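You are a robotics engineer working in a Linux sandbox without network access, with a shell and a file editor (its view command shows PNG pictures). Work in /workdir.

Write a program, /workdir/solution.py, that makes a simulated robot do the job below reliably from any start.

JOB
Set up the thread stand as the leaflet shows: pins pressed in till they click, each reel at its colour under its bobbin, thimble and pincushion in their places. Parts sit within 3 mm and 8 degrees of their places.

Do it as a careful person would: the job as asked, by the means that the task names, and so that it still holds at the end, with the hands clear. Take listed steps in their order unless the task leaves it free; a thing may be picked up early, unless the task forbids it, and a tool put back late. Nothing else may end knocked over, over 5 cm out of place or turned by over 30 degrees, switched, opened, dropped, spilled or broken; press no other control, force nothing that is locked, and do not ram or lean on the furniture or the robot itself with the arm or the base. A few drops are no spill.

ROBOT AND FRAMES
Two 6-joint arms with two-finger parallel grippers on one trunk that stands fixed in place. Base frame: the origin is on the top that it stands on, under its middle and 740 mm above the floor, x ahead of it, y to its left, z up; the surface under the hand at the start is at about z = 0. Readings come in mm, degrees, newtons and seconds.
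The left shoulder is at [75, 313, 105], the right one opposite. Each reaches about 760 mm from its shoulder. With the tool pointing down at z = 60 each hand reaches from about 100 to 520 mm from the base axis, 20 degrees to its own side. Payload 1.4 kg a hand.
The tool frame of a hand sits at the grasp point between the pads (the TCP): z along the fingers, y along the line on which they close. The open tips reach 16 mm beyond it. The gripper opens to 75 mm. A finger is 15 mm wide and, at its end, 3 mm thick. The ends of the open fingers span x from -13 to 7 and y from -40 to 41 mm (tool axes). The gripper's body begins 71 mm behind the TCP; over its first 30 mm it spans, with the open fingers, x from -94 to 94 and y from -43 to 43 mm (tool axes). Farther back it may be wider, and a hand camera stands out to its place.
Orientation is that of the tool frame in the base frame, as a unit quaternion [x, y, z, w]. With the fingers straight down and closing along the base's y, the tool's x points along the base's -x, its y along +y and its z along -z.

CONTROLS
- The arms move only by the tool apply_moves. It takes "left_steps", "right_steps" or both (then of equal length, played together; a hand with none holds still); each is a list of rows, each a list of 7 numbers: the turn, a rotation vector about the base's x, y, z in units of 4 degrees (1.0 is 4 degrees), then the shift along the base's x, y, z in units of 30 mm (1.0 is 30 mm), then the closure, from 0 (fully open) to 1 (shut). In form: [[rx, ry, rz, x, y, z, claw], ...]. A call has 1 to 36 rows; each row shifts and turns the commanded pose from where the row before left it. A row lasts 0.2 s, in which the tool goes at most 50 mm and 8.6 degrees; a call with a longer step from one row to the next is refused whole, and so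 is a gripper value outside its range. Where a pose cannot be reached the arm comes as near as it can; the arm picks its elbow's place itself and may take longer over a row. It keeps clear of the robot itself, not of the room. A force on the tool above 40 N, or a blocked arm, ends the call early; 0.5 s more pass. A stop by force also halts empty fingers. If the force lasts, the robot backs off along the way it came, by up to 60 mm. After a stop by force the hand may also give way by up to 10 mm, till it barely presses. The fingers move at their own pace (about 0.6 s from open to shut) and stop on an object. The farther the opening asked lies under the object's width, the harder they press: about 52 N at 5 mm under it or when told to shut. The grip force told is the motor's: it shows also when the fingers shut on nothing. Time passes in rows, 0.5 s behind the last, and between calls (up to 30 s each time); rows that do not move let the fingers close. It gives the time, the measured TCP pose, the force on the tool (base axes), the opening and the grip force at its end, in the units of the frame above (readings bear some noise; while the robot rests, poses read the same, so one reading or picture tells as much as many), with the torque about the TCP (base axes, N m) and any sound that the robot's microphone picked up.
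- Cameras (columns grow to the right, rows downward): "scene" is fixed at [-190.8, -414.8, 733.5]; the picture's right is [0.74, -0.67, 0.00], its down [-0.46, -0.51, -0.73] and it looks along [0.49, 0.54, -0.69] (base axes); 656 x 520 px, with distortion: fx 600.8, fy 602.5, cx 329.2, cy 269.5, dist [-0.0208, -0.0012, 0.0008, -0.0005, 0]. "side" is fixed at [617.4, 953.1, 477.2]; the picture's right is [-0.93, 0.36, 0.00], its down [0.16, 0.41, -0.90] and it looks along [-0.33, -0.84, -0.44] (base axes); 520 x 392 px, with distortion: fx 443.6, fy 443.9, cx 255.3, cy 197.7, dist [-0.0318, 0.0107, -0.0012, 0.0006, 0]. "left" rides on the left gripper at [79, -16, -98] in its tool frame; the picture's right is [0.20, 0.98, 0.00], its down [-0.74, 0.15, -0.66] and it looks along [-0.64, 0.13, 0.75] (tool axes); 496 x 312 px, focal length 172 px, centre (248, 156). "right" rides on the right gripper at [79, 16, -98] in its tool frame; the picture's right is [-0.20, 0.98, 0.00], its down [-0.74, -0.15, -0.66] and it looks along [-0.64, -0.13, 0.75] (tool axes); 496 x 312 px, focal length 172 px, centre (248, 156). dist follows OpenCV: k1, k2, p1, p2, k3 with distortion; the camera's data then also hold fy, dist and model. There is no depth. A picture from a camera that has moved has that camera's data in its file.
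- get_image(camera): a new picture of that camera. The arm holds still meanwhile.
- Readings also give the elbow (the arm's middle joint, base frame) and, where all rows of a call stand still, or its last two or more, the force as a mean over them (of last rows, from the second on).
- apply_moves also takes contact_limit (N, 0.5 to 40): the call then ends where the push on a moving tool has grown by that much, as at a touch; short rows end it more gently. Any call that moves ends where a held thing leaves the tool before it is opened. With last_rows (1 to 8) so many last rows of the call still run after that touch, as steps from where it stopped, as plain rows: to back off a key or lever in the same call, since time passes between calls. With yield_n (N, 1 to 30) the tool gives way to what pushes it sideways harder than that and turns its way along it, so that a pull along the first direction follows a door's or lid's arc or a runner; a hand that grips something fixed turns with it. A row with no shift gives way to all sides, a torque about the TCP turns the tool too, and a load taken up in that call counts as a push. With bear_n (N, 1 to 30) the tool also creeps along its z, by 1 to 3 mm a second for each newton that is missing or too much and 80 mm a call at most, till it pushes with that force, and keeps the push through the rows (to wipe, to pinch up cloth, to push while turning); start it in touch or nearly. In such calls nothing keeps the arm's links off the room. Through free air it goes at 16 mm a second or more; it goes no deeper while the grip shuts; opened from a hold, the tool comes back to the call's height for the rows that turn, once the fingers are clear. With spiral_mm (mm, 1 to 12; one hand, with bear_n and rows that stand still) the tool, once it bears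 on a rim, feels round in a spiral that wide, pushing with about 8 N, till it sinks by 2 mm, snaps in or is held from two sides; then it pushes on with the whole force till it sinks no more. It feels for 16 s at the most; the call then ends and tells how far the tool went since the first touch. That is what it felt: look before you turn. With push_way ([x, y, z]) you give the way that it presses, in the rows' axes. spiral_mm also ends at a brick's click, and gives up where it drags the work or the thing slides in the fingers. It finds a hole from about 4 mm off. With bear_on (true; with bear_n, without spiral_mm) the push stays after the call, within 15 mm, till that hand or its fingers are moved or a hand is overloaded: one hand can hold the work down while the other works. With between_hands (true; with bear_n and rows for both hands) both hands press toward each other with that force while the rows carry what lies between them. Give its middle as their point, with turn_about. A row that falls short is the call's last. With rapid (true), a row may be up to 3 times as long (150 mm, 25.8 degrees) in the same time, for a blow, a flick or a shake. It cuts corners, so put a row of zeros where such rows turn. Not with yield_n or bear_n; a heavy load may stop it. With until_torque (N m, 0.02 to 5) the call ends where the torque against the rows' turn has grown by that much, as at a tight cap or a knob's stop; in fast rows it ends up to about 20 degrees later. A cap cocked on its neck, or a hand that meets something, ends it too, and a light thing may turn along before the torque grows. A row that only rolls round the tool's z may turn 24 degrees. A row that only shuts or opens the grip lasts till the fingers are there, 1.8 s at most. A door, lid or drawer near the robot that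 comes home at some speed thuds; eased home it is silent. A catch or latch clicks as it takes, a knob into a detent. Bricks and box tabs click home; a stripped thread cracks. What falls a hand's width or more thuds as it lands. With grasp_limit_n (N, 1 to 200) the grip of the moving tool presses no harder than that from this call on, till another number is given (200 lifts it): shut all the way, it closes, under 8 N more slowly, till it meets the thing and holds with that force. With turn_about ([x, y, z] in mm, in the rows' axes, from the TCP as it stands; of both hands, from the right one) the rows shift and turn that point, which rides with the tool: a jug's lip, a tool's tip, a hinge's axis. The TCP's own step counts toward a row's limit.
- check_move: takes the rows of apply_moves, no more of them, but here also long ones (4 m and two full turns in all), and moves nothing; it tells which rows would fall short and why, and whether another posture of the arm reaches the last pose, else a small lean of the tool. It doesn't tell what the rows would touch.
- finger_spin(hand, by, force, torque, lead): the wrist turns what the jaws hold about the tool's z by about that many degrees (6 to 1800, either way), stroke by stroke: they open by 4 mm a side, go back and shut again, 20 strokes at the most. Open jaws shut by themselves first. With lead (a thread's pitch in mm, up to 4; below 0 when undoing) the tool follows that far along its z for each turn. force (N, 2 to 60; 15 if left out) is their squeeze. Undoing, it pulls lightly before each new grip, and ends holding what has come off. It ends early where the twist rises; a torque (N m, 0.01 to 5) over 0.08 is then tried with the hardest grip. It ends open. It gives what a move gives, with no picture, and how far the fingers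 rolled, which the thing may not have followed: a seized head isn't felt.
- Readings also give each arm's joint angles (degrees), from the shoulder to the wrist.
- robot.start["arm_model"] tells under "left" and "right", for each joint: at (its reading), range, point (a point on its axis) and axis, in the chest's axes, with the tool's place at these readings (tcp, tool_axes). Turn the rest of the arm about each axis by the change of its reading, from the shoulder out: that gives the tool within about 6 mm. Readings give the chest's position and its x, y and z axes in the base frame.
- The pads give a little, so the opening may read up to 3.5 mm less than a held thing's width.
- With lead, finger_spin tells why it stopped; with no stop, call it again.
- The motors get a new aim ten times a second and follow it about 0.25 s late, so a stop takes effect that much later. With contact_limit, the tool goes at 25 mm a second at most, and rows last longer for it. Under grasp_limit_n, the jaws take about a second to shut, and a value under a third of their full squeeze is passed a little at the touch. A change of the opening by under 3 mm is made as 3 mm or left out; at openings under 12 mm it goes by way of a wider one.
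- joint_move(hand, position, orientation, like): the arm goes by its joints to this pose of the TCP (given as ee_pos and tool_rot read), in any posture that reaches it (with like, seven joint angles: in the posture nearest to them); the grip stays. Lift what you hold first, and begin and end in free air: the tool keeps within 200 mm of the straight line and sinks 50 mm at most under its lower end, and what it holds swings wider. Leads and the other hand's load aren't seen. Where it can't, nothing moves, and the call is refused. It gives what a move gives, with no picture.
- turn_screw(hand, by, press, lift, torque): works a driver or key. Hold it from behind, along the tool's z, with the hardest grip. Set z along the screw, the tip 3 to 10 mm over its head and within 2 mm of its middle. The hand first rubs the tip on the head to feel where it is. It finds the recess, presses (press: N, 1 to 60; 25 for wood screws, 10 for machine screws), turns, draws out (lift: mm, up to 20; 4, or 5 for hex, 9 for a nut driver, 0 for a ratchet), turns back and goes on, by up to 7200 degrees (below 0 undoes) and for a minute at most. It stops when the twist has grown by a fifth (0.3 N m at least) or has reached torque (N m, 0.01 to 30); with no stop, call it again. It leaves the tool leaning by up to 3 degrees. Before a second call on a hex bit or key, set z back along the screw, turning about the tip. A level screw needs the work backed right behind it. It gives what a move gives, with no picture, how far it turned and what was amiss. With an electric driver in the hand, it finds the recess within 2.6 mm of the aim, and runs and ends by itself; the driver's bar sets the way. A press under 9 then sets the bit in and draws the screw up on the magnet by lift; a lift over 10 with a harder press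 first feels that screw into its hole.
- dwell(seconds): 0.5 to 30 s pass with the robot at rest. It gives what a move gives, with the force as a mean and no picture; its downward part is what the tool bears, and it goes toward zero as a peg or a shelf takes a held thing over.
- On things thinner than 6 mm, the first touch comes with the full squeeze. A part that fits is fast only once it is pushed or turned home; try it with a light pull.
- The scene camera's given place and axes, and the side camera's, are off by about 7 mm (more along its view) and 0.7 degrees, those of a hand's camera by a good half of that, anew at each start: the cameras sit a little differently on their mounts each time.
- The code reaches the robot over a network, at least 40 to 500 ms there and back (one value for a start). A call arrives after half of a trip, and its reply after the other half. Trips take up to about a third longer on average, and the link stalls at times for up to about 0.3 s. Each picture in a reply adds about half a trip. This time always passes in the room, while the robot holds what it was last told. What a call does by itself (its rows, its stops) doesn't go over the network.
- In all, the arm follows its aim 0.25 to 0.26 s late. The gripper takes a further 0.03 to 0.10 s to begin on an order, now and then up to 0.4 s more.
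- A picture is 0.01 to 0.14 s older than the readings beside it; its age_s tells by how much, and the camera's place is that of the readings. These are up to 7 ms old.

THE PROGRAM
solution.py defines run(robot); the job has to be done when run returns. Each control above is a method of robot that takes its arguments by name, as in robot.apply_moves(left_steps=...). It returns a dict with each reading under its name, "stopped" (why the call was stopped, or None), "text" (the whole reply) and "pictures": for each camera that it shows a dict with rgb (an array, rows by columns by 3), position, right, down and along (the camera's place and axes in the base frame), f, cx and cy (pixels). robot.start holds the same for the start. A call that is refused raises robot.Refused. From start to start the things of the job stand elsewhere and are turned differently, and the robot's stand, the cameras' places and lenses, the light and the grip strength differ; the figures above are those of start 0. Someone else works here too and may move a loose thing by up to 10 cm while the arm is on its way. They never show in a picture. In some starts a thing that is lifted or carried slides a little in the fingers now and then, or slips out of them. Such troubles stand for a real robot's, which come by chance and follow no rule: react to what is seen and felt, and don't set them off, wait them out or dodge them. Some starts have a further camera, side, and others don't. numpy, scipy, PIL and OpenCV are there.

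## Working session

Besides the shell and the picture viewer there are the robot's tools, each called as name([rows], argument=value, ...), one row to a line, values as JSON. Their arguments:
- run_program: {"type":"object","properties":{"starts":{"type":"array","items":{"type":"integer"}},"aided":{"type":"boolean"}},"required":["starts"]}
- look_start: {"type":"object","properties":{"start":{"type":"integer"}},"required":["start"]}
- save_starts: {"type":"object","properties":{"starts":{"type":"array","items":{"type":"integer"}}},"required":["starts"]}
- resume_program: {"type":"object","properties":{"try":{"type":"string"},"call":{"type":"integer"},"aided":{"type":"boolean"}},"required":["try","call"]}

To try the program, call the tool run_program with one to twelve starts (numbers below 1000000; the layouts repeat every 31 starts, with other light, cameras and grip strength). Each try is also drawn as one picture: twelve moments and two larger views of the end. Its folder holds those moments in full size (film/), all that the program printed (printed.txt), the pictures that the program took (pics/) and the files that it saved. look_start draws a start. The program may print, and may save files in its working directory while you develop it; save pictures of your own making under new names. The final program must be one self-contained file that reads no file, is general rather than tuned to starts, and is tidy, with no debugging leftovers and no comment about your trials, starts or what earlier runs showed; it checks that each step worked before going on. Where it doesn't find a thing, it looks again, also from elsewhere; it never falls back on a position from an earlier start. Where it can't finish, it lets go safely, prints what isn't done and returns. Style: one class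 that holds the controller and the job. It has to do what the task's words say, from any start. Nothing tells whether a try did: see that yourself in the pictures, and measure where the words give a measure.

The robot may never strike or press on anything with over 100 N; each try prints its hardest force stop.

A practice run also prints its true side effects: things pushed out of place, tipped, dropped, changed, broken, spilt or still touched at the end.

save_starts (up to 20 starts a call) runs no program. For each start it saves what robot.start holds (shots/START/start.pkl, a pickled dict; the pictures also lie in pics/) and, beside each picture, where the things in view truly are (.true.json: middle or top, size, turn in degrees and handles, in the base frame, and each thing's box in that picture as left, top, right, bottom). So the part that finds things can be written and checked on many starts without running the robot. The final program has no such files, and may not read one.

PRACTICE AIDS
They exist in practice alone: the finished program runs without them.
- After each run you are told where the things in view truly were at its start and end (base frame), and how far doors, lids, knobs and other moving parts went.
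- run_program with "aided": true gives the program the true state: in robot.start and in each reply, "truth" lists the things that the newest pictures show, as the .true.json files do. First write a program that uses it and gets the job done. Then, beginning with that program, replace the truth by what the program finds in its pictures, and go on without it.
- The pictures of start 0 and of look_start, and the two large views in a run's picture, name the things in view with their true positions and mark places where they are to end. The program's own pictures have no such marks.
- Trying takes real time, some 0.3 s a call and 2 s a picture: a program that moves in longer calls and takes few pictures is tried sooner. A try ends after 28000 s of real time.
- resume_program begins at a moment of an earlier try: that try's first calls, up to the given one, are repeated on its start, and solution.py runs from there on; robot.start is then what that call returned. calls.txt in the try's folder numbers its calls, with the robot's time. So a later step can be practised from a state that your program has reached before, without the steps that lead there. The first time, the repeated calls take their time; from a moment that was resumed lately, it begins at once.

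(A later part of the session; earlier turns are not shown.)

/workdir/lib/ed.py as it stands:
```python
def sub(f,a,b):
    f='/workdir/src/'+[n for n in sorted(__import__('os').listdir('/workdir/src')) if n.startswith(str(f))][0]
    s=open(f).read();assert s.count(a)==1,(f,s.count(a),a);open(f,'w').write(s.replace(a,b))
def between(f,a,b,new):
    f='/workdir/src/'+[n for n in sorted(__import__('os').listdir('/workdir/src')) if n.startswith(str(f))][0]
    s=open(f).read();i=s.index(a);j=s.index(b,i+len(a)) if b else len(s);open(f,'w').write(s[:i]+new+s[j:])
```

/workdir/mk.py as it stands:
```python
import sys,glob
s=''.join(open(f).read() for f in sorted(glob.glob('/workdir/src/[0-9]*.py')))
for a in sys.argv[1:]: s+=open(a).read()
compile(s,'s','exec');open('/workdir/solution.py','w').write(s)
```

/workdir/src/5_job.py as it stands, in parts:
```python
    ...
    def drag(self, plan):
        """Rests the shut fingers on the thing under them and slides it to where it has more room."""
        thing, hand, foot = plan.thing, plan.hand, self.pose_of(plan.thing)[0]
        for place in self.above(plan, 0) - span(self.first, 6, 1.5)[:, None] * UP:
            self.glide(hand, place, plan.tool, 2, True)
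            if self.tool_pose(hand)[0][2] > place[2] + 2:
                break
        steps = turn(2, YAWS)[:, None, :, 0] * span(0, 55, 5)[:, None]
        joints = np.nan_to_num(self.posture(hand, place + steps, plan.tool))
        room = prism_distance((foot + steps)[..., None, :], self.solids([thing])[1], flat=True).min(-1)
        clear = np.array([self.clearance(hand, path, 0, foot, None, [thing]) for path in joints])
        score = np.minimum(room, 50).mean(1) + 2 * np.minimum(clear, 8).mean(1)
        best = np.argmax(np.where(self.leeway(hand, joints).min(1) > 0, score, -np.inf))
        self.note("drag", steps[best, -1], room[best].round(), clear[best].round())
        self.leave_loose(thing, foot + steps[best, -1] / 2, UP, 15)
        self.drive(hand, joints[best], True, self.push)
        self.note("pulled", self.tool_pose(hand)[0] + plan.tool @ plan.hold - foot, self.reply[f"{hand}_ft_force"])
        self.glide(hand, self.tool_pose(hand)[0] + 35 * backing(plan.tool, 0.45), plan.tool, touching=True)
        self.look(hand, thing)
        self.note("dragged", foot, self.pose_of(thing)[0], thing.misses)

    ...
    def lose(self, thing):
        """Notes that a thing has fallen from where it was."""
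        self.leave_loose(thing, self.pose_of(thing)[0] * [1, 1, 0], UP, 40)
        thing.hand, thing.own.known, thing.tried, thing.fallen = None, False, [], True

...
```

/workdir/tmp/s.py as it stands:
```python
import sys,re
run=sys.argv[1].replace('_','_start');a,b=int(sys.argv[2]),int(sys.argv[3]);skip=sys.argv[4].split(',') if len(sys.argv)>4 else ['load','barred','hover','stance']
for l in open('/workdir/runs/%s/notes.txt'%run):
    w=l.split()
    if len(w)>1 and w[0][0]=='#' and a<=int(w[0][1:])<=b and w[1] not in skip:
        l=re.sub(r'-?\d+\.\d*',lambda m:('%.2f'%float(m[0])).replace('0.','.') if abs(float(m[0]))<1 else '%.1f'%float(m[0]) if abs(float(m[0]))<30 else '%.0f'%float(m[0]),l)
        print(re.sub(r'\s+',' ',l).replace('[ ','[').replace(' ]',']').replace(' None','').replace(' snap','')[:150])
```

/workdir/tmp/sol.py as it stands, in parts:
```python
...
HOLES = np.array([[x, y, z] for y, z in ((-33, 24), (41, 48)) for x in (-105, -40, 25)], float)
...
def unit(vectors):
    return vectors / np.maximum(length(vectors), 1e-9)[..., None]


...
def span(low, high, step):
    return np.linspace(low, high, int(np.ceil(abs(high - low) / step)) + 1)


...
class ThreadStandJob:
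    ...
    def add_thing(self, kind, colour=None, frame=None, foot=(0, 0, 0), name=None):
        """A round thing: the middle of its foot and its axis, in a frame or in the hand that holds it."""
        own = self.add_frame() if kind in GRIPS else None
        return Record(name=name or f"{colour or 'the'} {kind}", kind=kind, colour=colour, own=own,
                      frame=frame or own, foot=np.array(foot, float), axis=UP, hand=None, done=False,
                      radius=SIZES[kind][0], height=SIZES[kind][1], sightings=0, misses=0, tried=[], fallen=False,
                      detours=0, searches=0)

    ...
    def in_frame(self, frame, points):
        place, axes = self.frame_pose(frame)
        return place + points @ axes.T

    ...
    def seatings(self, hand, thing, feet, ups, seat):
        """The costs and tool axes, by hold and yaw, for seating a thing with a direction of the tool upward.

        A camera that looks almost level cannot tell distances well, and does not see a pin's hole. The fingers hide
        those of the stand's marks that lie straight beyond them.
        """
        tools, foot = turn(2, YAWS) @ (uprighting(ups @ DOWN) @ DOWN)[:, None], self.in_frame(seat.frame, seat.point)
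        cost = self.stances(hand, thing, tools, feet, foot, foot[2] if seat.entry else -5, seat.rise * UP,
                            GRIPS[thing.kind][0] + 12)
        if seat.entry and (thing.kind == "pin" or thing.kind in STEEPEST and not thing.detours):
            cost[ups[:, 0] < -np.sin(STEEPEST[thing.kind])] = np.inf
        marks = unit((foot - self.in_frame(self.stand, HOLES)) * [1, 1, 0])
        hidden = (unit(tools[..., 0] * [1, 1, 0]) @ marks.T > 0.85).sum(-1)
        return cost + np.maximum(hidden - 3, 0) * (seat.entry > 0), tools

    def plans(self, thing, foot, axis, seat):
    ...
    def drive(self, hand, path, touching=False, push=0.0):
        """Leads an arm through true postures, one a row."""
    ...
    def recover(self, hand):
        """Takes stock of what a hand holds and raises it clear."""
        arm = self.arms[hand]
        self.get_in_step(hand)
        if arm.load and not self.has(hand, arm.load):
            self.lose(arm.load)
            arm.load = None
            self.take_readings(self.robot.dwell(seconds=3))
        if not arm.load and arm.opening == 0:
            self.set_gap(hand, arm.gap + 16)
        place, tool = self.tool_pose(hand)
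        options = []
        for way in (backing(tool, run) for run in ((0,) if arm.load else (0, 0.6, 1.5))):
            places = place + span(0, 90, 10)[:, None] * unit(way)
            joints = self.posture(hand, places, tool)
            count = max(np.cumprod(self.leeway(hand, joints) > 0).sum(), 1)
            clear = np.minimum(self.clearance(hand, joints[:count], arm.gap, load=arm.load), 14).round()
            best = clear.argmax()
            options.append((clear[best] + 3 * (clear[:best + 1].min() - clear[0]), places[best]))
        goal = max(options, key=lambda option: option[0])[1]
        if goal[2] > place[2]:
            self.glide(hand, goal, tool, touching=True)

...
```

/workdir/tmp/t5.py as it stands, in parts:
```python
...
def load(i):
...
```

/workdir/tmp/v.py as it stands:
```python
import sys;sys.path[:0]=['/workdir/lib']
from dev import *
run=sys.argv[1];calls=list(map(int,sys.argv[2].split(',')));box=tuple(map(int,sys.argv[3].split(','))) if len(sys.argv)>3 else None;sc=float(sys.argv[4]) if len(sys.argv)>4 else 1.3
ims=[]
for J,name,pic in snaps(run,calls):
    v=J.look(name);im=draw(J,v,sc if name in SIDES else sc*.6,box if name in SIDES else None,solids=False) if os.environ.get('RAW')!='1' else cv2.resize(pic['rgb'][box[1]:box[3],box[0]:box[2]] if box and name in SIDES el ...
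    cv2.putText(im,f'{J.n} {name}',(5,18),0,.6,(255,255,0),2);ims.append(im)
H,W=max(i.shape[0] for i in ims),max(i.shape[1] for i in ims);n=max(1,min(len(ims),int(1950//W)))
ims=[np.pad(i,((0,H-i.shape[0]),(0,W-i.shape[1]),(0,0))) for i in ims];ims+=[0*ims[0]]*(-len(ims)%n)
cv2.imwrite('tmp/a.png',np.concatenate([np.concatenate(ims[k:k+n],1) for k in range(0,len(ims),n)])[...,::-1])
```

```bash
cd /workdir && PYTHONPATH=lib python - <<'E'
from ed import *
sub('5_job','span(self.first, 6, 1.5)','span(3, 6, 1.5)')
sub('5_job','''        self.drive(hand, joints[best], True, self.push)
''','''        self.drive(hand, joints[best], True, 2.5)
        thing.drags += 1
        if thing.drags % 3:
            thing.tried.pop()
''')
sub('5_job','''        """Rests the shut fingers on the thing under them and slides it to where it has more room."""
''','''        """Rests the shut fingers on the thing under them and slides it to where it has more room.

        The robot allows few stances in such a place, so one that it has allowed is kept for three tries.
        """
''')
sub('1_filter','detours=0, searches=0)','detours=0, drags=0, searches=0)')
E
python tmp/d1.py 043 150 | head -70
```

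```text
== 043_start277
#381 yellow reel:  #406P(z15,0.0) SEAT
#789 the thimble:  #815P(z35,0.0) MISS #918P(z0,1.0) the_camera_does_not_see_past_it' down #1028P(z0,1.0) the_camera_does_not_see_past_it' down #1131P(z0,1.0) the_camera_does_not_see_past_it' down #1269P(z0,1.0) SEAT
== 043_start278
#90 pin 1:  it_left_the_fingers')_stopped_in #113P(z7,-0.1) down #146P(z7,-0.1) SEAT
#189 pin 2:  #207P(z8,1.0) SEAT
#373 pin 6:  #392P(z20,1.0) SEAT
#549 purple reel:  #568P(z0,1.0) SEAT
#629 red bobbin:  #654P(z0,1.0) SEAT
#790 purple bobbin:  #817P(z0,1.0) it_went_down_beside_its_seat')_N down #896P(z0,1.0) it_went_down_beside_its_seat')_N down #975P(z0,1.0) SEAT
#1034 pink bobbin:  #1053P(z24,1.0) SEAT
#1094 the thimble:  #1113P(z10,0.0) down #1141P(z10,0.0) SEAT
== 043_start279
#98 pin 1:  #117P(z4,-0.2) the_fingers_do_not_get_to_it')_N #130P(z4,-0.2) the_fingers_do_not_get_to_it')_N #151P(z4,-0.2) the_fingers_do_not_get_to_i
#360 pin 3:  #383P(z27,-0.1) down #417P(z7,-0.1) SEAT
#467 pin 4:  #487P(z7,-0.1) down #519P(z7,-0.1) SEAT
#578 pin 5:  #601P(z7,-0.1) it_has_slid_in_the_fingers')_Non down #824P(z7,-0.1) SEAT
#1053 green reel:  #1072P(z0,1.0) SEAT
#1314 blue bobbin:  #1340P(z0,1.0) SEAT
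#1387 purple bobbin:  #1405P(z0,1.0) SEAT
#1470 the thimble:  #1489P(z0,1.0) MISS #1511P(z8,0.6) down #1541P(z10,0.0) down #1574P(z10,0.0) it_went_down_beside_its_seat')_N down #1641P(z0,1.0) 
#1682 the pincushion:  #1700P(z0,1.0) SEAT
== 043_start280
#327 pin 5:  #350P(z0,1.0) SEAT
#524 green reel:  #542P(z0,1.0) SEAT
#631 pink reel:  #649P(z0,1.0) SEAT
#751 green bobbin:  #773P(z0,1.0) SEAT
#848 purple bobbin:  #867P(z24,1.0) MISS #891P(z24,1.0) SEAT
#1034 the thimble:  #1053P(z9,0.3) down #1080P(z10,0.0) down #1109P(z10,0.0) SEAT
== 043_start281
#130 pin 2:  #150P(z7,-0.1) SEAT
#239 pin 4:  SEAT
#525 purple reel:  #543P(z62,0.3) it_went_down_beside_its_seat')_N down #589P(z15,0.0) SEAT
#890 the thimble:  #909P(z10,0.0) down #933P(z10,0.0) down #960P(z10,0.0) down #986P(z10,0.0) the_camera_does_not_see_past_it' down #1093P(z10,0.0) MOVED #1104P(z10,0.0) MISS NW #1158P(z9,0.2) NOGO down #1263P(z0,1.0) NOGO down #1
== 043_start282
#105 pin 1:  #132P(z7,-0.1) SEAT
#232 pin 3:  #255P(z7,-0.1) down #298P(z7,-0.1) the_right_arm_finds_no_clear_way the_right_arm_finds_no_clear_way the_right_arm_fell_short')_None_ dow
#392 pin 5:  #418P(z20,1.0) SEAT
#1546 purple reel:  #1566P(z15,0.0) SEAT
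#1741 purple bobbin:  #1766P(z0,1.0) SEAT
== 043_start283
#138 pin 2:  #161P(z37,-0.4) down #201P(z7,-0.1) NW #222P(z7,-0.1) SEAT
#706 yellow bobbin:  #725P(z0,1.0) SEAT
#840 purple bobbin:  #865P(z0,1.0) SEAT
#910 pink bobbin:  #935P(z0,1.0) SEAT
#1007 the pincushion:  #1023P(z0,1.0) SEAT
== 043_start285
#671 pink bobbin:  #690P(z0,1.0) SEAT
#768 the thimble:  #854P(z34,0.0) MISS #878P(z75,0.0) NW #884P(z75,0.0) NW NOHAND NOHAND #1005P(z34,0.0) MISS NOHAND NOHAND NOHAND NOHAND NOHAND NOHAND NOHAND
```

```bash
cd /workdir && python tmp/s.py 043_start277 905 1060 load,take,ways 2>&1 | cut -c1-170 | head -40; cat tmp/c2.py; grep -l "see past" runs/04[0-5]*/notes.txt
```

```text
Traceback (most recent call last):
  File "/workdir/tmp/s.py", line 3, in <module>
    for l in open('/workdir/runs/%s/notes.txt'%run):
             ~~~~^^^^^^^^^^^^^^^^^^^^^^^^^^^^^^^^^^
FileNotFoundError: [Errno 2] No such file or directory: '/workdir/runs/043_startstart277/notes.txt'
import sys;sys.path[:0]=['/workdir/lib']
from dev import *
ims=[]
for J,name,pic in snaps(sys.argv[1],list(map(int,sys.argv[2].split(',')))):
    im=cv2.resize(pic['rgb'][60:300,110:390] if name in SIDES else pic['rgb'],(490,420),interpolation=cv2.INTER_CUBIC)
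    cv2.putText(im,f'{J.n} {name}',(5,18),0,.6,(255,255,0),2);ims.append(im)
ims+=[0*ims[0]]*(-len(ims)%4)
cv2.imwrite('tmp/a.png',np.concatenate([np.concatenate(ims[k:k+4],1) for k in range(0,len(ims),4)])[...,::-1])
runs/040_start193/notes.txt
runs/043_start277/notes.txt
runs/043_start281/notes.txt
```

```bash
cd /workdir && python tmp/s.py 043_277 915 1135 take,ways 2>&1 | cut -c1-170 | head -30; grep -B6 -A3 "see past" runs/040_start193/notes.txt | cut -c1-150| sed 's/  */ /g'
```

```text
#918 plan the thimble .21 right [.07 .05 -1.0] [.00 .00 1.0] 34 [89 -12.5 .00] [.00 .00 1.0] 
#928 shut 16.8 
#930 load [.25 -.37 -.88 -.35 1.8 .10] .83 
#930 stance .06 [-.92 -.38 -.13] [.12 .04 -.99] 
#934 load [-.31 -1.0 -.50 -.63 1.9 .17] .71 
#936 load [-.22 -.91 -.66 -.62 2.3 .14] .72 
#937 load [-.08 -.93 -.64 -.67 1.9 .12] .79 
#968 load [.00 -.20 -.54 -.15 2.1 .05] .82 
#971 load [-.02 -.45 -.70 -.15 2.2 .00] .90 
#974 load [.06 -.47 -.86 -.23 2.5 .07] .74 
#977 load [.25 -.40 -.98 -.17 1.9 .02] .83 
#980 load [-.57 -.24 -.48 .08 3.1 -.03] .89 
#983 load [-.22 -.47 -.59 -.55 2.6 .02] .79 
#986 load [.04 -.48 -1.1 -.42 2.8 .06] .82 
#989 load [-.04 -.32 -.76 -.18 2.3 -.01] .85 
#992 load [-.18 -.58 -.68 -.22 2.5 .01] .81 
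#995 load [-.36 .09 -.17 -.88 1.9 .10] .67 
#1001 TROUBLE RuntimeError('the camera does not see past it') 
#1001 stance .35 [-.86 .49 -.13] [.11 -.08 -.99] 
#1001 stance .00 [-.98 .13 -.13] [.13 -.03 -.99] 
#1004 load [-.06 -.14 -.64 -.30 2.5 .02] .79 
#1014 placed the thimble 0 
#1025 track the thimble [355 -347 15.1] 4 7.0 [354 -346 10.2] [-.01 -.00 1.0] 
#1028 plan the thimble .04 right [.17 -.02 -.98] [.00 .00 1.0] 34 [354 -346 .00] [.00 .00 1.0] 
#1036 shut 16.3 
#1038 load [-.69 .15 .45 .01 1.3 -.00] .89 
#1038 stance .05 [-.90 -.37 -.22] [.20 .08 -.98] 
#1041 load [-.70 .08 .33 .01 1.7 -.01] .74 
#1042 load [-.74 .09 .34 .03 1.7 -.01] .73 
#1072 load [-.11 .37 .45 .32 .74 -.09] .81 
#699 load [-0.06 -0.29 0.28 0. 1.78 0.07] 0.63476306
#702 load [ 0.49 0.04 1.07 -0.49 0.05 0.11] 0.7143015
#705 load [ 0.3 -0.21 0.6 -0.76 0.84 0.14] 0.72064334
#708 load [ 0.37 0.08 1.09 -0.09 0.45 -0.02] 0.75854677
#711 load [ 0.39 -0.13 0.96 -0.51 0.54 0.09] 0.7321755
#714 load [ 0.52 0.09 1.19 -0.28 -0.21 0.03] 0.6740761
#743 TROUBLE the camera does not see past it None snap
#743 stance 0.22 [-0. 0.99 -0.16] [-0. -0.16 -0.99]
#743 stance 0.00 [-0.98 0.13 -0.16] [ 0.16 -0.03 -0.99]
#746 load [ 0.55 -0.08 0.7 -0.4 0.51 0.04] 0.5721716
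```

```bash
cd /workdir && python tmp/v.py 043_277 934,937,1041,1042,1294,1298 2>&1 | tail -3; grep -n "def see" -A75 src/3_vision.py | sed -n 1,110p
```

```text
252:    def see(self, view, sought=None):
253-        """Corrects the filter by the known things in a picture and looks for those that are missing."""
254-        prior, sightings, tried, absent, kept = (self.state.copy(), self.spread.copy()), [], {}, {}, []
255-        self.aim(view)
256-        for _ in range(3):
257-            room, count = self.solids(), len(sightings)
258-            for k, thing in enumerate(self.things):
259-                if not thing.frame.known or thing.hand or any(s.thing is thing for s in sightings):
260-                    continue
261-                local, slope = self.predict(view, thing.frame, thing.foot + thing.axis * thing.height / 2)
262-                pixel = project(view, self.middle_of(thing))
263-                scale = view.focal[0] / max(local[2], 1)
264-                if not (np.abs(pixel - view.size / 2) < view.size / 2).all() or scale * thing.radius < 1.6:
265-                    continue
266-                lateral = np.c_[np.eye(2), -local[:2] / local[2]] @ slope
267-                doubt = 3 * np.sqrt(np.linalg.eigvalsh(lateral @ self.spread @ lateral.T)[-1]) + 2
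268-                limits = {"hole": 14, "pin": 22, "mast": 12 * (view.name in SIDES and local[2] < 400)}
269-                if doubt > min(limits.get(thing.kind, 120), 0.6 * tried.get(k, np.inf)):
270-                    continue
271-                tried[k] = doubt
272-                match, fit = self.measure(view, thing, *self.pose_of(thing), min(doubt * scale + 1, 70), room)
273-                absent[k] = (match.expected > 0.36 if thing is sought and standing(thing.axis)
274-                             else match.expected > 0.7 and match.quality < 0.3
275-                             and view.focal[0] * max(thing.radius, 6) > 4.5 * length(local))
276-                if fit:
277-                    sightings.append(self.sighting_of(view, thing, fit))
278-            if len(sightings) == count:
279-                break
280-            kept = self.reconcile(view, sightings, prior)
281-            if 0 < sum(s.frame is self.stand for s in kept) < 3 and self.spread_of(self.stand, prior[1]) > 12:
282-                kept = self.reconcile(view, [s for s in kept if s.frame is not self.stand], prior)
283-        view.seen = [sighting.thing for sighting in kept]
284-        for sighting, thing in zip(kept, view.seen):
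285-            if not standing(thing.axis) and view.name in SIDES:
286-                thing.axis = inclined(sighting.axis, thing.axis[2]) @ self.frame_pose(thing.frame)[1]
287-                thing.foot = sighting.point - thing.axis * thing.height / 2
288-        for k in tried:
289-            thing = self.things[k]
290-            if thing in view.seen:
291-                thing.sightings, thing.misses = thing.sightings + (view.name in SIDES), 0
292-                if thing.sightings and not thing.fallen:
293-                    self.widen(self.middle_of(thing), 200)
294-            elif absent[k] or any(s.thing is thing for s in sightings):
295-                thing.misses += 1
296-        self.discover(view)
297-        view.maps.clear()
298-
299-    @staticmethod
300-    def label_of(thing):
301-        return thing.colour or {"pincushion": "red", "thimble": "steel", "pin": "brass"}[thing.kind]
302-
303-    def discover(self, view):
304-        """Looks all over a picture for things that stand on the table, but whose place is unknown or in doubt."""
305-        wanted = [t for t in self.parts if t.frame is t.own and not (t.hand or t.fallen or t in view.seen)
306-                  and (t.misses or not t.frame.known or view.name in SIDES and not t.sightings)]
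307-        if not wanted or not self.leaflet.known:
308-            return
309-        room, taken = self.solids(wanted), view.arms.copy()
310-        for solid in room[1]:
311-            paint(taken, project(view, prism_corners(solid)), margin=2)
312-        for mask in view.fingers.values():
313-            taken |= mask
314-        view.ground = self.class_map(view, "table") * (1 - taken)
315-        for thing in wanted:
316-            patches = (self.class_map(view, self.label_of(thing)) > 0).astype(np.uint8)
317-            _, _, stats, centres = cv2.connectedComponentsWithStats(patches)
318-            fits = [self.identify(view, thing, centre, stat[4], room) for stat, centre in zip(stats[1:], centres[1:])
319-                    if stat[4] > 5 and not taken[int(centre[1]), int(centre[0])]]
320-            best = max(filter(None, fits), key=lambda fit: fit.score, default=None)
321-            if best:
322-                self.leave_loose(thing, best.rest, UP, 40)
323-                self.correct(view, [self.sighting_of(view, thing, best)])
324-                thing.sightings = 0
325-                view.seen.append(thing)
326-                for _, _, pixels in self.outline(view, thing, *self.pose_of(thing)):
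327-                    paint(taken, pixels, margin=2)
```

View /workdir/tmp/a.png

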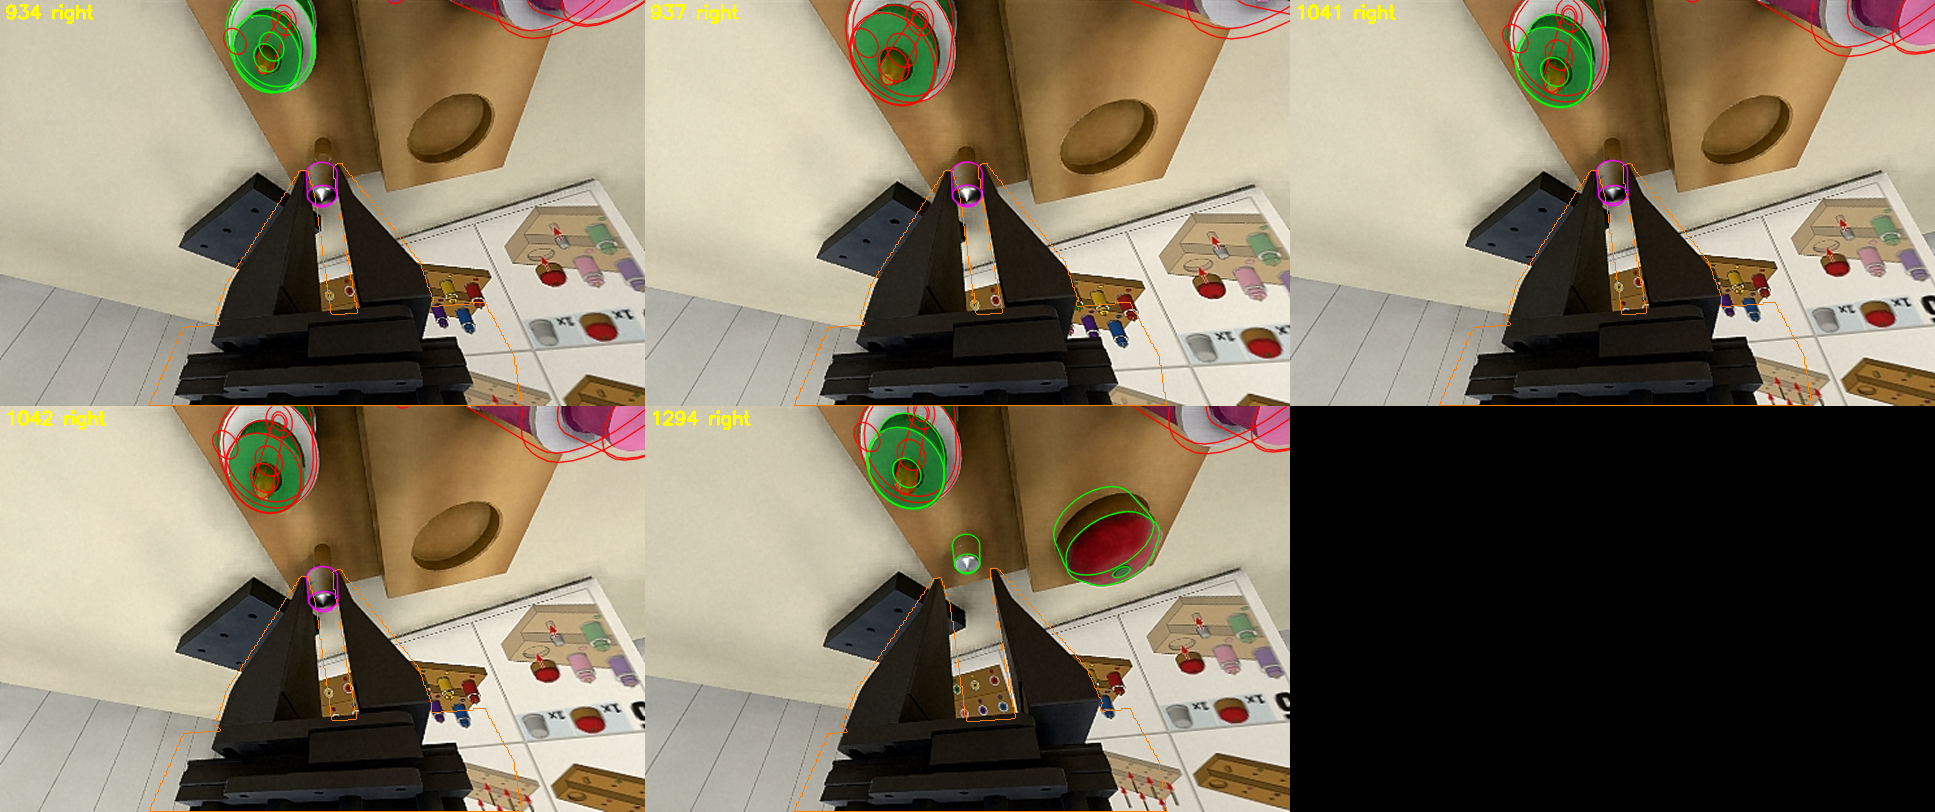

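```bash
cd /workdir && PYTHONPATH=lib python - <<'E'
from ed import *
sub('2_room','''        marks = unit((foot - self.in_frame(self.stand, HOLES)) * [1, 1, 0])
        hidden = (unit(tools[..., 0] * [1, 1, 0]) @ marks.T > 0.85).sum(-1)
        return cost + np.maximum(hidden - 3, 0) * (seat.entry > 0), tools
''','''        marks = self.in_frame(self.stand, HOLES) - foot
        hidden = unit(tools[..., 0] * [1, 1, 0]) @ unit(marks * [1, 1, 0]).T < -0.85
        hidden |= tools[..., 0] @ marks.T + feet[:, None, :1] > 68
        return cost + np.maximum(hidden.sum(-1) - 3, 0) * (seat.entry > 0), tools
''')
sub('2_room','''        those of the stand's marks that lie straight beyond them.
''','''        those of the stand's marks that lie straight beyond them, and those behind the camera are out of its sight.
''')
sub('5_job','''        thing.hand, thing.own.known, thing.tried, thing.fallen = None, False, [], True''','''        thing.hand, thing.own.known, thing.fallen = None, False, True''')
sub('6_work','''            self.lose(arm.load)
            arm.load = None
''','''            self.lose(arm.load)
            arm.load.tried, arm.load = [], None
''')
E
python tmp/s.py 043_281 885 1300 take,ways,load,stance,hover 2>&1 | cut -c1-150 | head -50;echo; python tmp/s.py 043_285 765 1030 take,load,stance,hover,barred 2>&1 | cut -c1-150 | head -30
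```

```text
#886 shut 16.8 
#890 DROP the thimble [226 278 70] [.03 -.04 1.0] 
#892 TROUBLE RuntimeError('dropped') 
#905 track the thimble [298 277 11.3] 4 6.0 [297 277 7.0] [-.95 .31 -.00] 
#909 plan the thimble 30.0 left [.67 -.22 -.71] [.00 .00 1.0] 34 [308 274 9.5] [-.95 .31 .00] 
#916 shut 17.5 
#918 slid [-6.1 .00 15.9] [.71 .00 -.70] [-4.2 1.4 15.4] [.79 -.02 -.61] .53 .88 
#930 placed the thimble 0 
#933 plan the thimble 38 left [.33 -.09 -.94] [.00 .00 1.0] 34 [357 221 9.5] [-.97 .26 .00] 
#942 shut 17.2 
#944 slid [-9.4 .00 13.7] [.94 .00 -.34] [-7.7 .45 14.7] [.98 -.04 -.20] .57 .94 
#957 placed the thimble 0 
#960 plan the thimble 32 left [.66 -.24 -.71] [.00 .00 1.0] 34 [407 171 9.5] [-.94 .34 .00] 
#968 shut 17.0 
#970 slid [-4.1 .00 17.3] [.71 .00 -.71] [-1.5 -.24 20.8] [.79 .03 -.61] .54 .85 
#983 placed the thimble 0 
#986 plan the thimble 21.0 left [.25 -.52 -.82] [-.64 1.4 1.0] 28 [357 222 9.5] [-.43 .90 .00] 
#1000 shut 15.8 
#1065 TROUBLE RuntimeError('the camera does not see past it') 
#1078 placed the thimble 0 
#1089 track the thimble [282 306 11.9] 4 5.4 [283 306 6.0] [-.98 -.15 .09] 
#1093 plan the thimble 30 left [.70 .10 -.71] [.00 .00 1.0] 34 [294 308 9.5] [-.99 -.15 .00] 
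#1102 TROUBLE RuntimeError('it has been moved') 
#1104 plan the thimble 38 left [.34 .05 -.94] [.00 .00 1.0] 34 [286 309 9.5] [-.99 -.15 .00] 
#1110 shut .00 
#1110 TROUBLE RuntimeError('the fingers missed it') stopped in row 2 (left hand): the held thing left the tool; the commanded pose is now the measured
#1115 plan the pincushion 6.0 left [.14 .11 -.98] [.00 .00 1.0] 57 [230 432 .00] [.00 .00 1.0] 
#1118 TROUBLE RuntimeError('it is not where it was seen') 
#1125 plan the pincushion 6.2 left [.21 .27 -.94] [.00 .00 1.0] 57 [222 521 .00] [.00 .00 1.0] 
#1131 shut 40 
#1140 dab [.15 -.29 4.3] [.60, -.60, 1.3] 
#1141 down [.83 -.37 -.11] [-.20, -.10, .90] 
#1141 seated [.83 -.37 -.11] [-.75 .57 -.34] 355 
#1144 placed the pincushion 0 
#1144 confirm the pincushion [.17 .78 .00] 1.5 
#1155 track the thimble [298 318 11.8] 4 6.1 [299 319 5.3] [-.61 -.78 .16] 
#1158 plan the thimble 14.9 left [.35 .45 -.82] [-.93 -1.2 1.0] 28 [306 328 9.4] [-.61 -.78 .16] 
#1166 shut 17.2 
#1180 dab [2.0 -4.8 19.5] [-.40, 2.6, 6.5] 
#1187 dab [-1.4 -.89 14.1] [-1.1, .30, 3.7] 
#1192 dab [2.3 -.32 14.0] [-1.1, -.20, 2.7] 
#1199 dab [1.8 -.46 14.4] [-.40, 1.0, 4.2] 
#1203 dab [-.19 .33 14.5] [-.40, .70, 2.3] 
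#1209 dab [.13 1.9 14.5] [.60, .40, 4.5] 
#1214 dab [.72 -5.3 14.3] [-.40, .40, 4.2] 
#1220 dab [.97 -4.8 14.1] [-.80, .60, 2.9] 
#1226 dab [-.67 3.5 14.6] [.20, 1.5, 4.5] 
#1232 dab [-.40 -3.8 14.2] [.30, -.20, 3.3] 
#1233 TROUBLE RuntimeError('it does not go in') 
#1238 slid [13.4 .48 27.4] [-.71 -.02 -.70] [12.1 -2.0 20.3] [-.69 .08 -.72] .38 .72 

#768 DROP the thimble [237 -334 178] [-.07 .03 1.0] 
#770 TROUBLE RuntimeError('dropped')thud 
#783 ways 0 0 1.2 0 
#783 track the thimble [207 -135 21.7] 3 1.2 [190 -128 27.2] [-.00 .00 1.0] 
#783 ways 0 0 1.00 0 
#783 track the thimble [206 -137 26.4] 3 1.00 [189 -135 39] [-.00 .00 1.0] 
#783 ways 0 0 0 0 
#783 track the thimble [290 -141 11.2] 2 0 [289 -138 16.1] [.98 -.21 -.00] 
#783 ways 0 0 0 0 
#783 track the thimble [286 -143 12.1] 2 0 [288 -137 11.9] [-1.0 .04 .00] 
#783 ways 0 0 0 0 
#783 track the thimble [208 -126 12.5] 3 0 [206 -116 -.01] [-.25 -.97 -.00] 
#783 ways 0 0 0 0 
#783 track the thimble [287 -141 7.7] 2 0 [290 -144 12.2] [.77 .63 .00] 
#783 ways 0 0 0 0 
#783 track the thimble [221 308 22.6] 0 0 [228 307 19.3] [-.96 -.29 -.00] 
#839 ways 1.0 0 0 0 
#839 track the thimble [291 -134 4.6] 4 1.0 [289 -125 1.2] [.46 .89 .01] 
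#839 ways 2.4 1.3 0 0 
#839 track the thimble [290 114 58] 4 2.4 [277 115 55] [-.97 .22 -.09] 
#839 ways 1.4 0 0 0 
#839 track the thimble [244 334 29.4] 4 1.4 [218 275 52] [.08 -.99 .11] 
#839 ways 3.6 2.3 0 0 
#839 track the thimble [292 109 100] 3 3.6 [299 110 101] [-.99 .07 .14] 
#839 ways 2.4 0 2.3 0 
#839 track the thimble [198 -10.8 30] 4 2.4 [200 -12.2 28.0] [-1.0 .06 -.07] 
#839 ways 2.0 0 .97 0 
#839 track the thimble [268 -18.6 52] 4 2.0 [277 -14.7 47] [-.95 .30 .04] 
#839 ways 0 0 0 0 
#839 track the thimble [278 -128 6.7] 4 0 [307 -127 -9.4] [-1.0 .05 -.02] 
```

```bash
cd /workdir && grep -n "def track_down" -B75 -A45 src/3_vision.py | cut -d- -f2- | cut -c1-125
```

```text
    def label_of(thing):
        return thing.colour or {"pincushion": "red", "thimble": "steel", "pin": "brass"}[thing.kind]

    def discover(self, view):
        """Looks all over a picture for things that stand on the table, but whose place is unknown or in doubt."""
        wanted = [t for t in self.parts if t.frame is t.own and not (t.hand or t.fallen or t in view.seen)
                  and (t.misses or not t.frame.known or view.name in SIDES and not t.sightings)]
        if not wanted or not self.leaflet.known:
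            return
        room, taken = self.solids(wanted), view.arms.copy()
        for solid in room[1]:
            paint(taken, project(view, prism_corners(solid)), margin=2)
        for mask in view.fingers.values():
            taken |= mask
        view.ground = self.class_map(view, "table") * (1 - taken)
        for thing in wanted:
            patches = (self.class_map(view, self.label_of(thing)) > 0).astype(np.uint8)
            _, _, stats, centres = cv2.connectedComponentsWithStats(patches)
            fits = [self.identify(view, thing, centre, stat[4], room) for stat, centre in zip(stats[1:], centres[1:])
                    if stat[4] > 5 and not taken[int(centre[1]), int(centre[0])]]
            best = max(filter(None, fits), key=lambda fit: fit.score, default=None)
            if best:
                self.leave_loose(thing, best.rest, UP, 40)
                self.correct(view, [self.sighting_of(view, thing, best)])
                thing.sightings = 0
                view.seen.append(thing)
                for _, _, pixels in self.outline(view, thing, *self.pose_of(thing)):
                    paint(taken, pixels, margin=2)

    def identify(self, view, thing, pixel, area, room):
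        """The fit of a thing that stands on the table to a patch of its colour, or None."""
        def foot_of(candidate, middle):
            return at_height(view, middle, candidate.height / 2) * [1, 1, 0]

        foot = foot_of(thing, pixel)
        scale = view.focal[0] / max((foot - view.place) @ view.axes[:, 2], 1)
        size = scale ** 2 * thing.radius * np.hypot(2 * thing.height, np.pi * thing.radius)
        around = sample(view.ground, project(view, foot + turn(2, YAWS)[:, :, 0] * (thing.radius + 22))[None])
        moved = length(foot - self.pose_of(thing)[0]) if thing.frame.known and thing.sightings > 1 else 0
        if not (foot[0] > -130 and min(length(foot - shoulder(hand)) for hand in SIDES) < 700 and moved < 140
                and scale * thing.radius > 2 and 0.08 < area / size < 1.8
                and (around > 0).sum() > 5 + 2 * (around < 0).sum()):
            return None
        match, fit = self.measure(view, thing, foot, UP, scale * max(thing.radius, thing.height / 3) + 2, room)
        if not (fit and match.quality > 0.6 and match.visible > 0.7
                and fit.support > 0.5 and abs(fit.amounts[2]) < 2.5):
            return None
        for rival in self.parts:
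            if rival is not thing and self.label_of(rival) == self.label_of(thing) != "brass":
                if self.locate(view, rival, foot_of(rival, pixel), UP, scale * rival.height / 2,
                               1 - view.arms.astype(np.float32)).quality > match.quality:
                    return None
        fit.score, fit.axis = match.quality + fit.support, UP
        fit.rest = foot_of(thing, project(view, fit.foot + UP * thing.height / 2))
        return fit

    def unexplained(self, view, thing):
        """One where a thing's colour shows and no other thing should, minus one where it does not show, else zero."""
        known = view.arms.copy()
        for mask in view.fingers.values():
            known |= mask
        for owner, solid in zip(*self.solids(self.parts)):
            if owner is None or owner is self.leaflet:
                paint(known, project(view, prism_corners(solid)), margin=2)
        flanges = np.zeros_like(known)
        for other in self.parts + self.dots:
            if other is not thing and other.frame.known and not other.hand:
                for label, _, pixels in self.outline(view, other, *self.pose_of(other)):
                    paint(known, pixels, margin=2)
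                    paint(flanges, pixels, int(label == "white" and thing.kind == "bobbin"))
        shown = self.class_map(view, "glint" if thing.kind == "thimble" else self.label_of(thing))
        _, blobs, stats, _ = cv2.connectedComponentsWithStats((shown > 0).astype(np.uint8))
        shown = np.minimum(shown, stats[blobs, 4] < 250 * thing.radius + 1000)
        return cv2.dilate(np.where(known, np.maximum(shown, 0) * flanges, shown), np.ones((3, 3)))

375:    def track_down(self, thing, views):
        """Looks for a fallen thing, however it lies, where several views agree on its colour and shape."""
        def votes(points):
            sharpness = [view.focal[0] * thing.radius / length(points - view.place) for view in views]
            return np.array([sample(image, project(view, points)) * np.clip(pixels / 2 - 0.3, 0, 1)
                             for view, image, pixels in zip(views, maps, sharpness)])

        room, maps = self.solids([thing]), [self.unexplained(view, thing) for view in views]
        patches = [self.random.permutation(np.argwhere(image > 0))[:3000 // len(views), ::-1] for image in maps]
        points = np.concatenate([at_height(view, pixels, span(2, 110, 2)[:, None])
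                                 for view, pixels in zip(views, patches) if len(pixels)] or [np.zeros((1, 1, 3))], 1)
        cast = votes(points)
        scores = np.maximum(cast, 0.6 * cast).sum(0)
        points, scores, best = points[scores > 1.5], scores[scores > 1.5], Record(score=0)
        margins = [25 if owner is self.leaflet else -10 * (owner is self.stand) for owner in room[0]]
        scores[(prism_distance(points[:, None], room[1]) < margins).any(1)] = 0
        solid = [owner in self.parts and owner.kind != "pin" and not owner.misses for owner in room[0]]
        for _ in range(8):
            if not scores.any() or best.score > 4.5:
                break
            near = (length(points - points[scores.argmax()]) < 2 * thing.radius) & (scores > 0.75 * scores.max())
            seed = points[near].mean(0)
            scores[length(points - seed) < 2 * thing.radius + 10] = 0
            poses = []
            for leaning in (0, 1):
                middle, axis, shown = self.resting(thing, seed, votes, room[1], leaning)
                order = np.argsort(-shown / length(middle - np.array([view.place for view in views])))
                witnesses = [views[k] for k in order[:4] if shown[k] > 0]
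                ways = [axis, -axis, UP] if leaning or thing.kind == "pin" else turn(2, YAWS[::4]) @ axis
                pose = max((self.agreed(thing, middle, way, witnesses, room) for way in ways), key=lambda p: p.score)
                poses += [self.agreed(thing, pose.middle, way, witnesses, room) for way in (pose.axis, -pose.axis)]
            self.note("ways", *[p.score for p in poses])
            pose = max(poses, key=lambda pose: pose.score)
            self.note("track", thing.name, middle, len(witnesses), pose.score, pose.middle, pose.axis)
            if pose.score > best.score and not (prism_distance(pose.middle, room[1][solid]) < 0).any():
                best = pose
        if best.score > 2.3:
            self.leave_loose(thing, *self.settled(thing, best.middle, best.axis), 3)
        return best.score > 2.3

    def resting(self, thing, seed, votes, solids, leaning):
        """The middle and axis near a seed with which a thing rests on something and gets most votes, and these."""
        solids, axes = solids[prism_distance(seed, solids) < 90], unit(self.random.normal(size=(1500, 3)) * [1, 1, 0.6])
        heights, sides = np.linspace(-0.47, 0.47, 40) * thing.height, self.random.normal(size=(40, 3))
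        axes[:150] = UP
        middles = seed + axes * self.random.choice(heights, (len(axes), 1))
```

```bash
cd /workdir && python mk.py src/dev.py && cat tmp/n.py
```

```text
import sys,glob,re
for f in sorted(glob.glob('/workdir/runs/%s*/notes.txt'%sys.argv[1])):
    L=open(f).read().split('\n');out=[];nb=0;dabs=0
    for l in L:
        w=l.split()
        if len(w)<2: continue
        if w[1]=='barred': nb+=1
        if w[1]=='dab': dabs+=1
        if w[1] in('TROUBLE','MORE','unconfirmed','slid'): out.append(re.sub(r'\s+',' ',l.replace('TROUBLE ','').replace(' None','').replace(' snap',''))[:int(sys.argv[2]) if len(sys.argv)>2 else 60])
    print(f.split('/')[-2],'barred',nb,'dabs',dabs,' '.join(re.sub(r'\.\d+','',L[-2]).split()[1:]),*out,sep=' | ')
```

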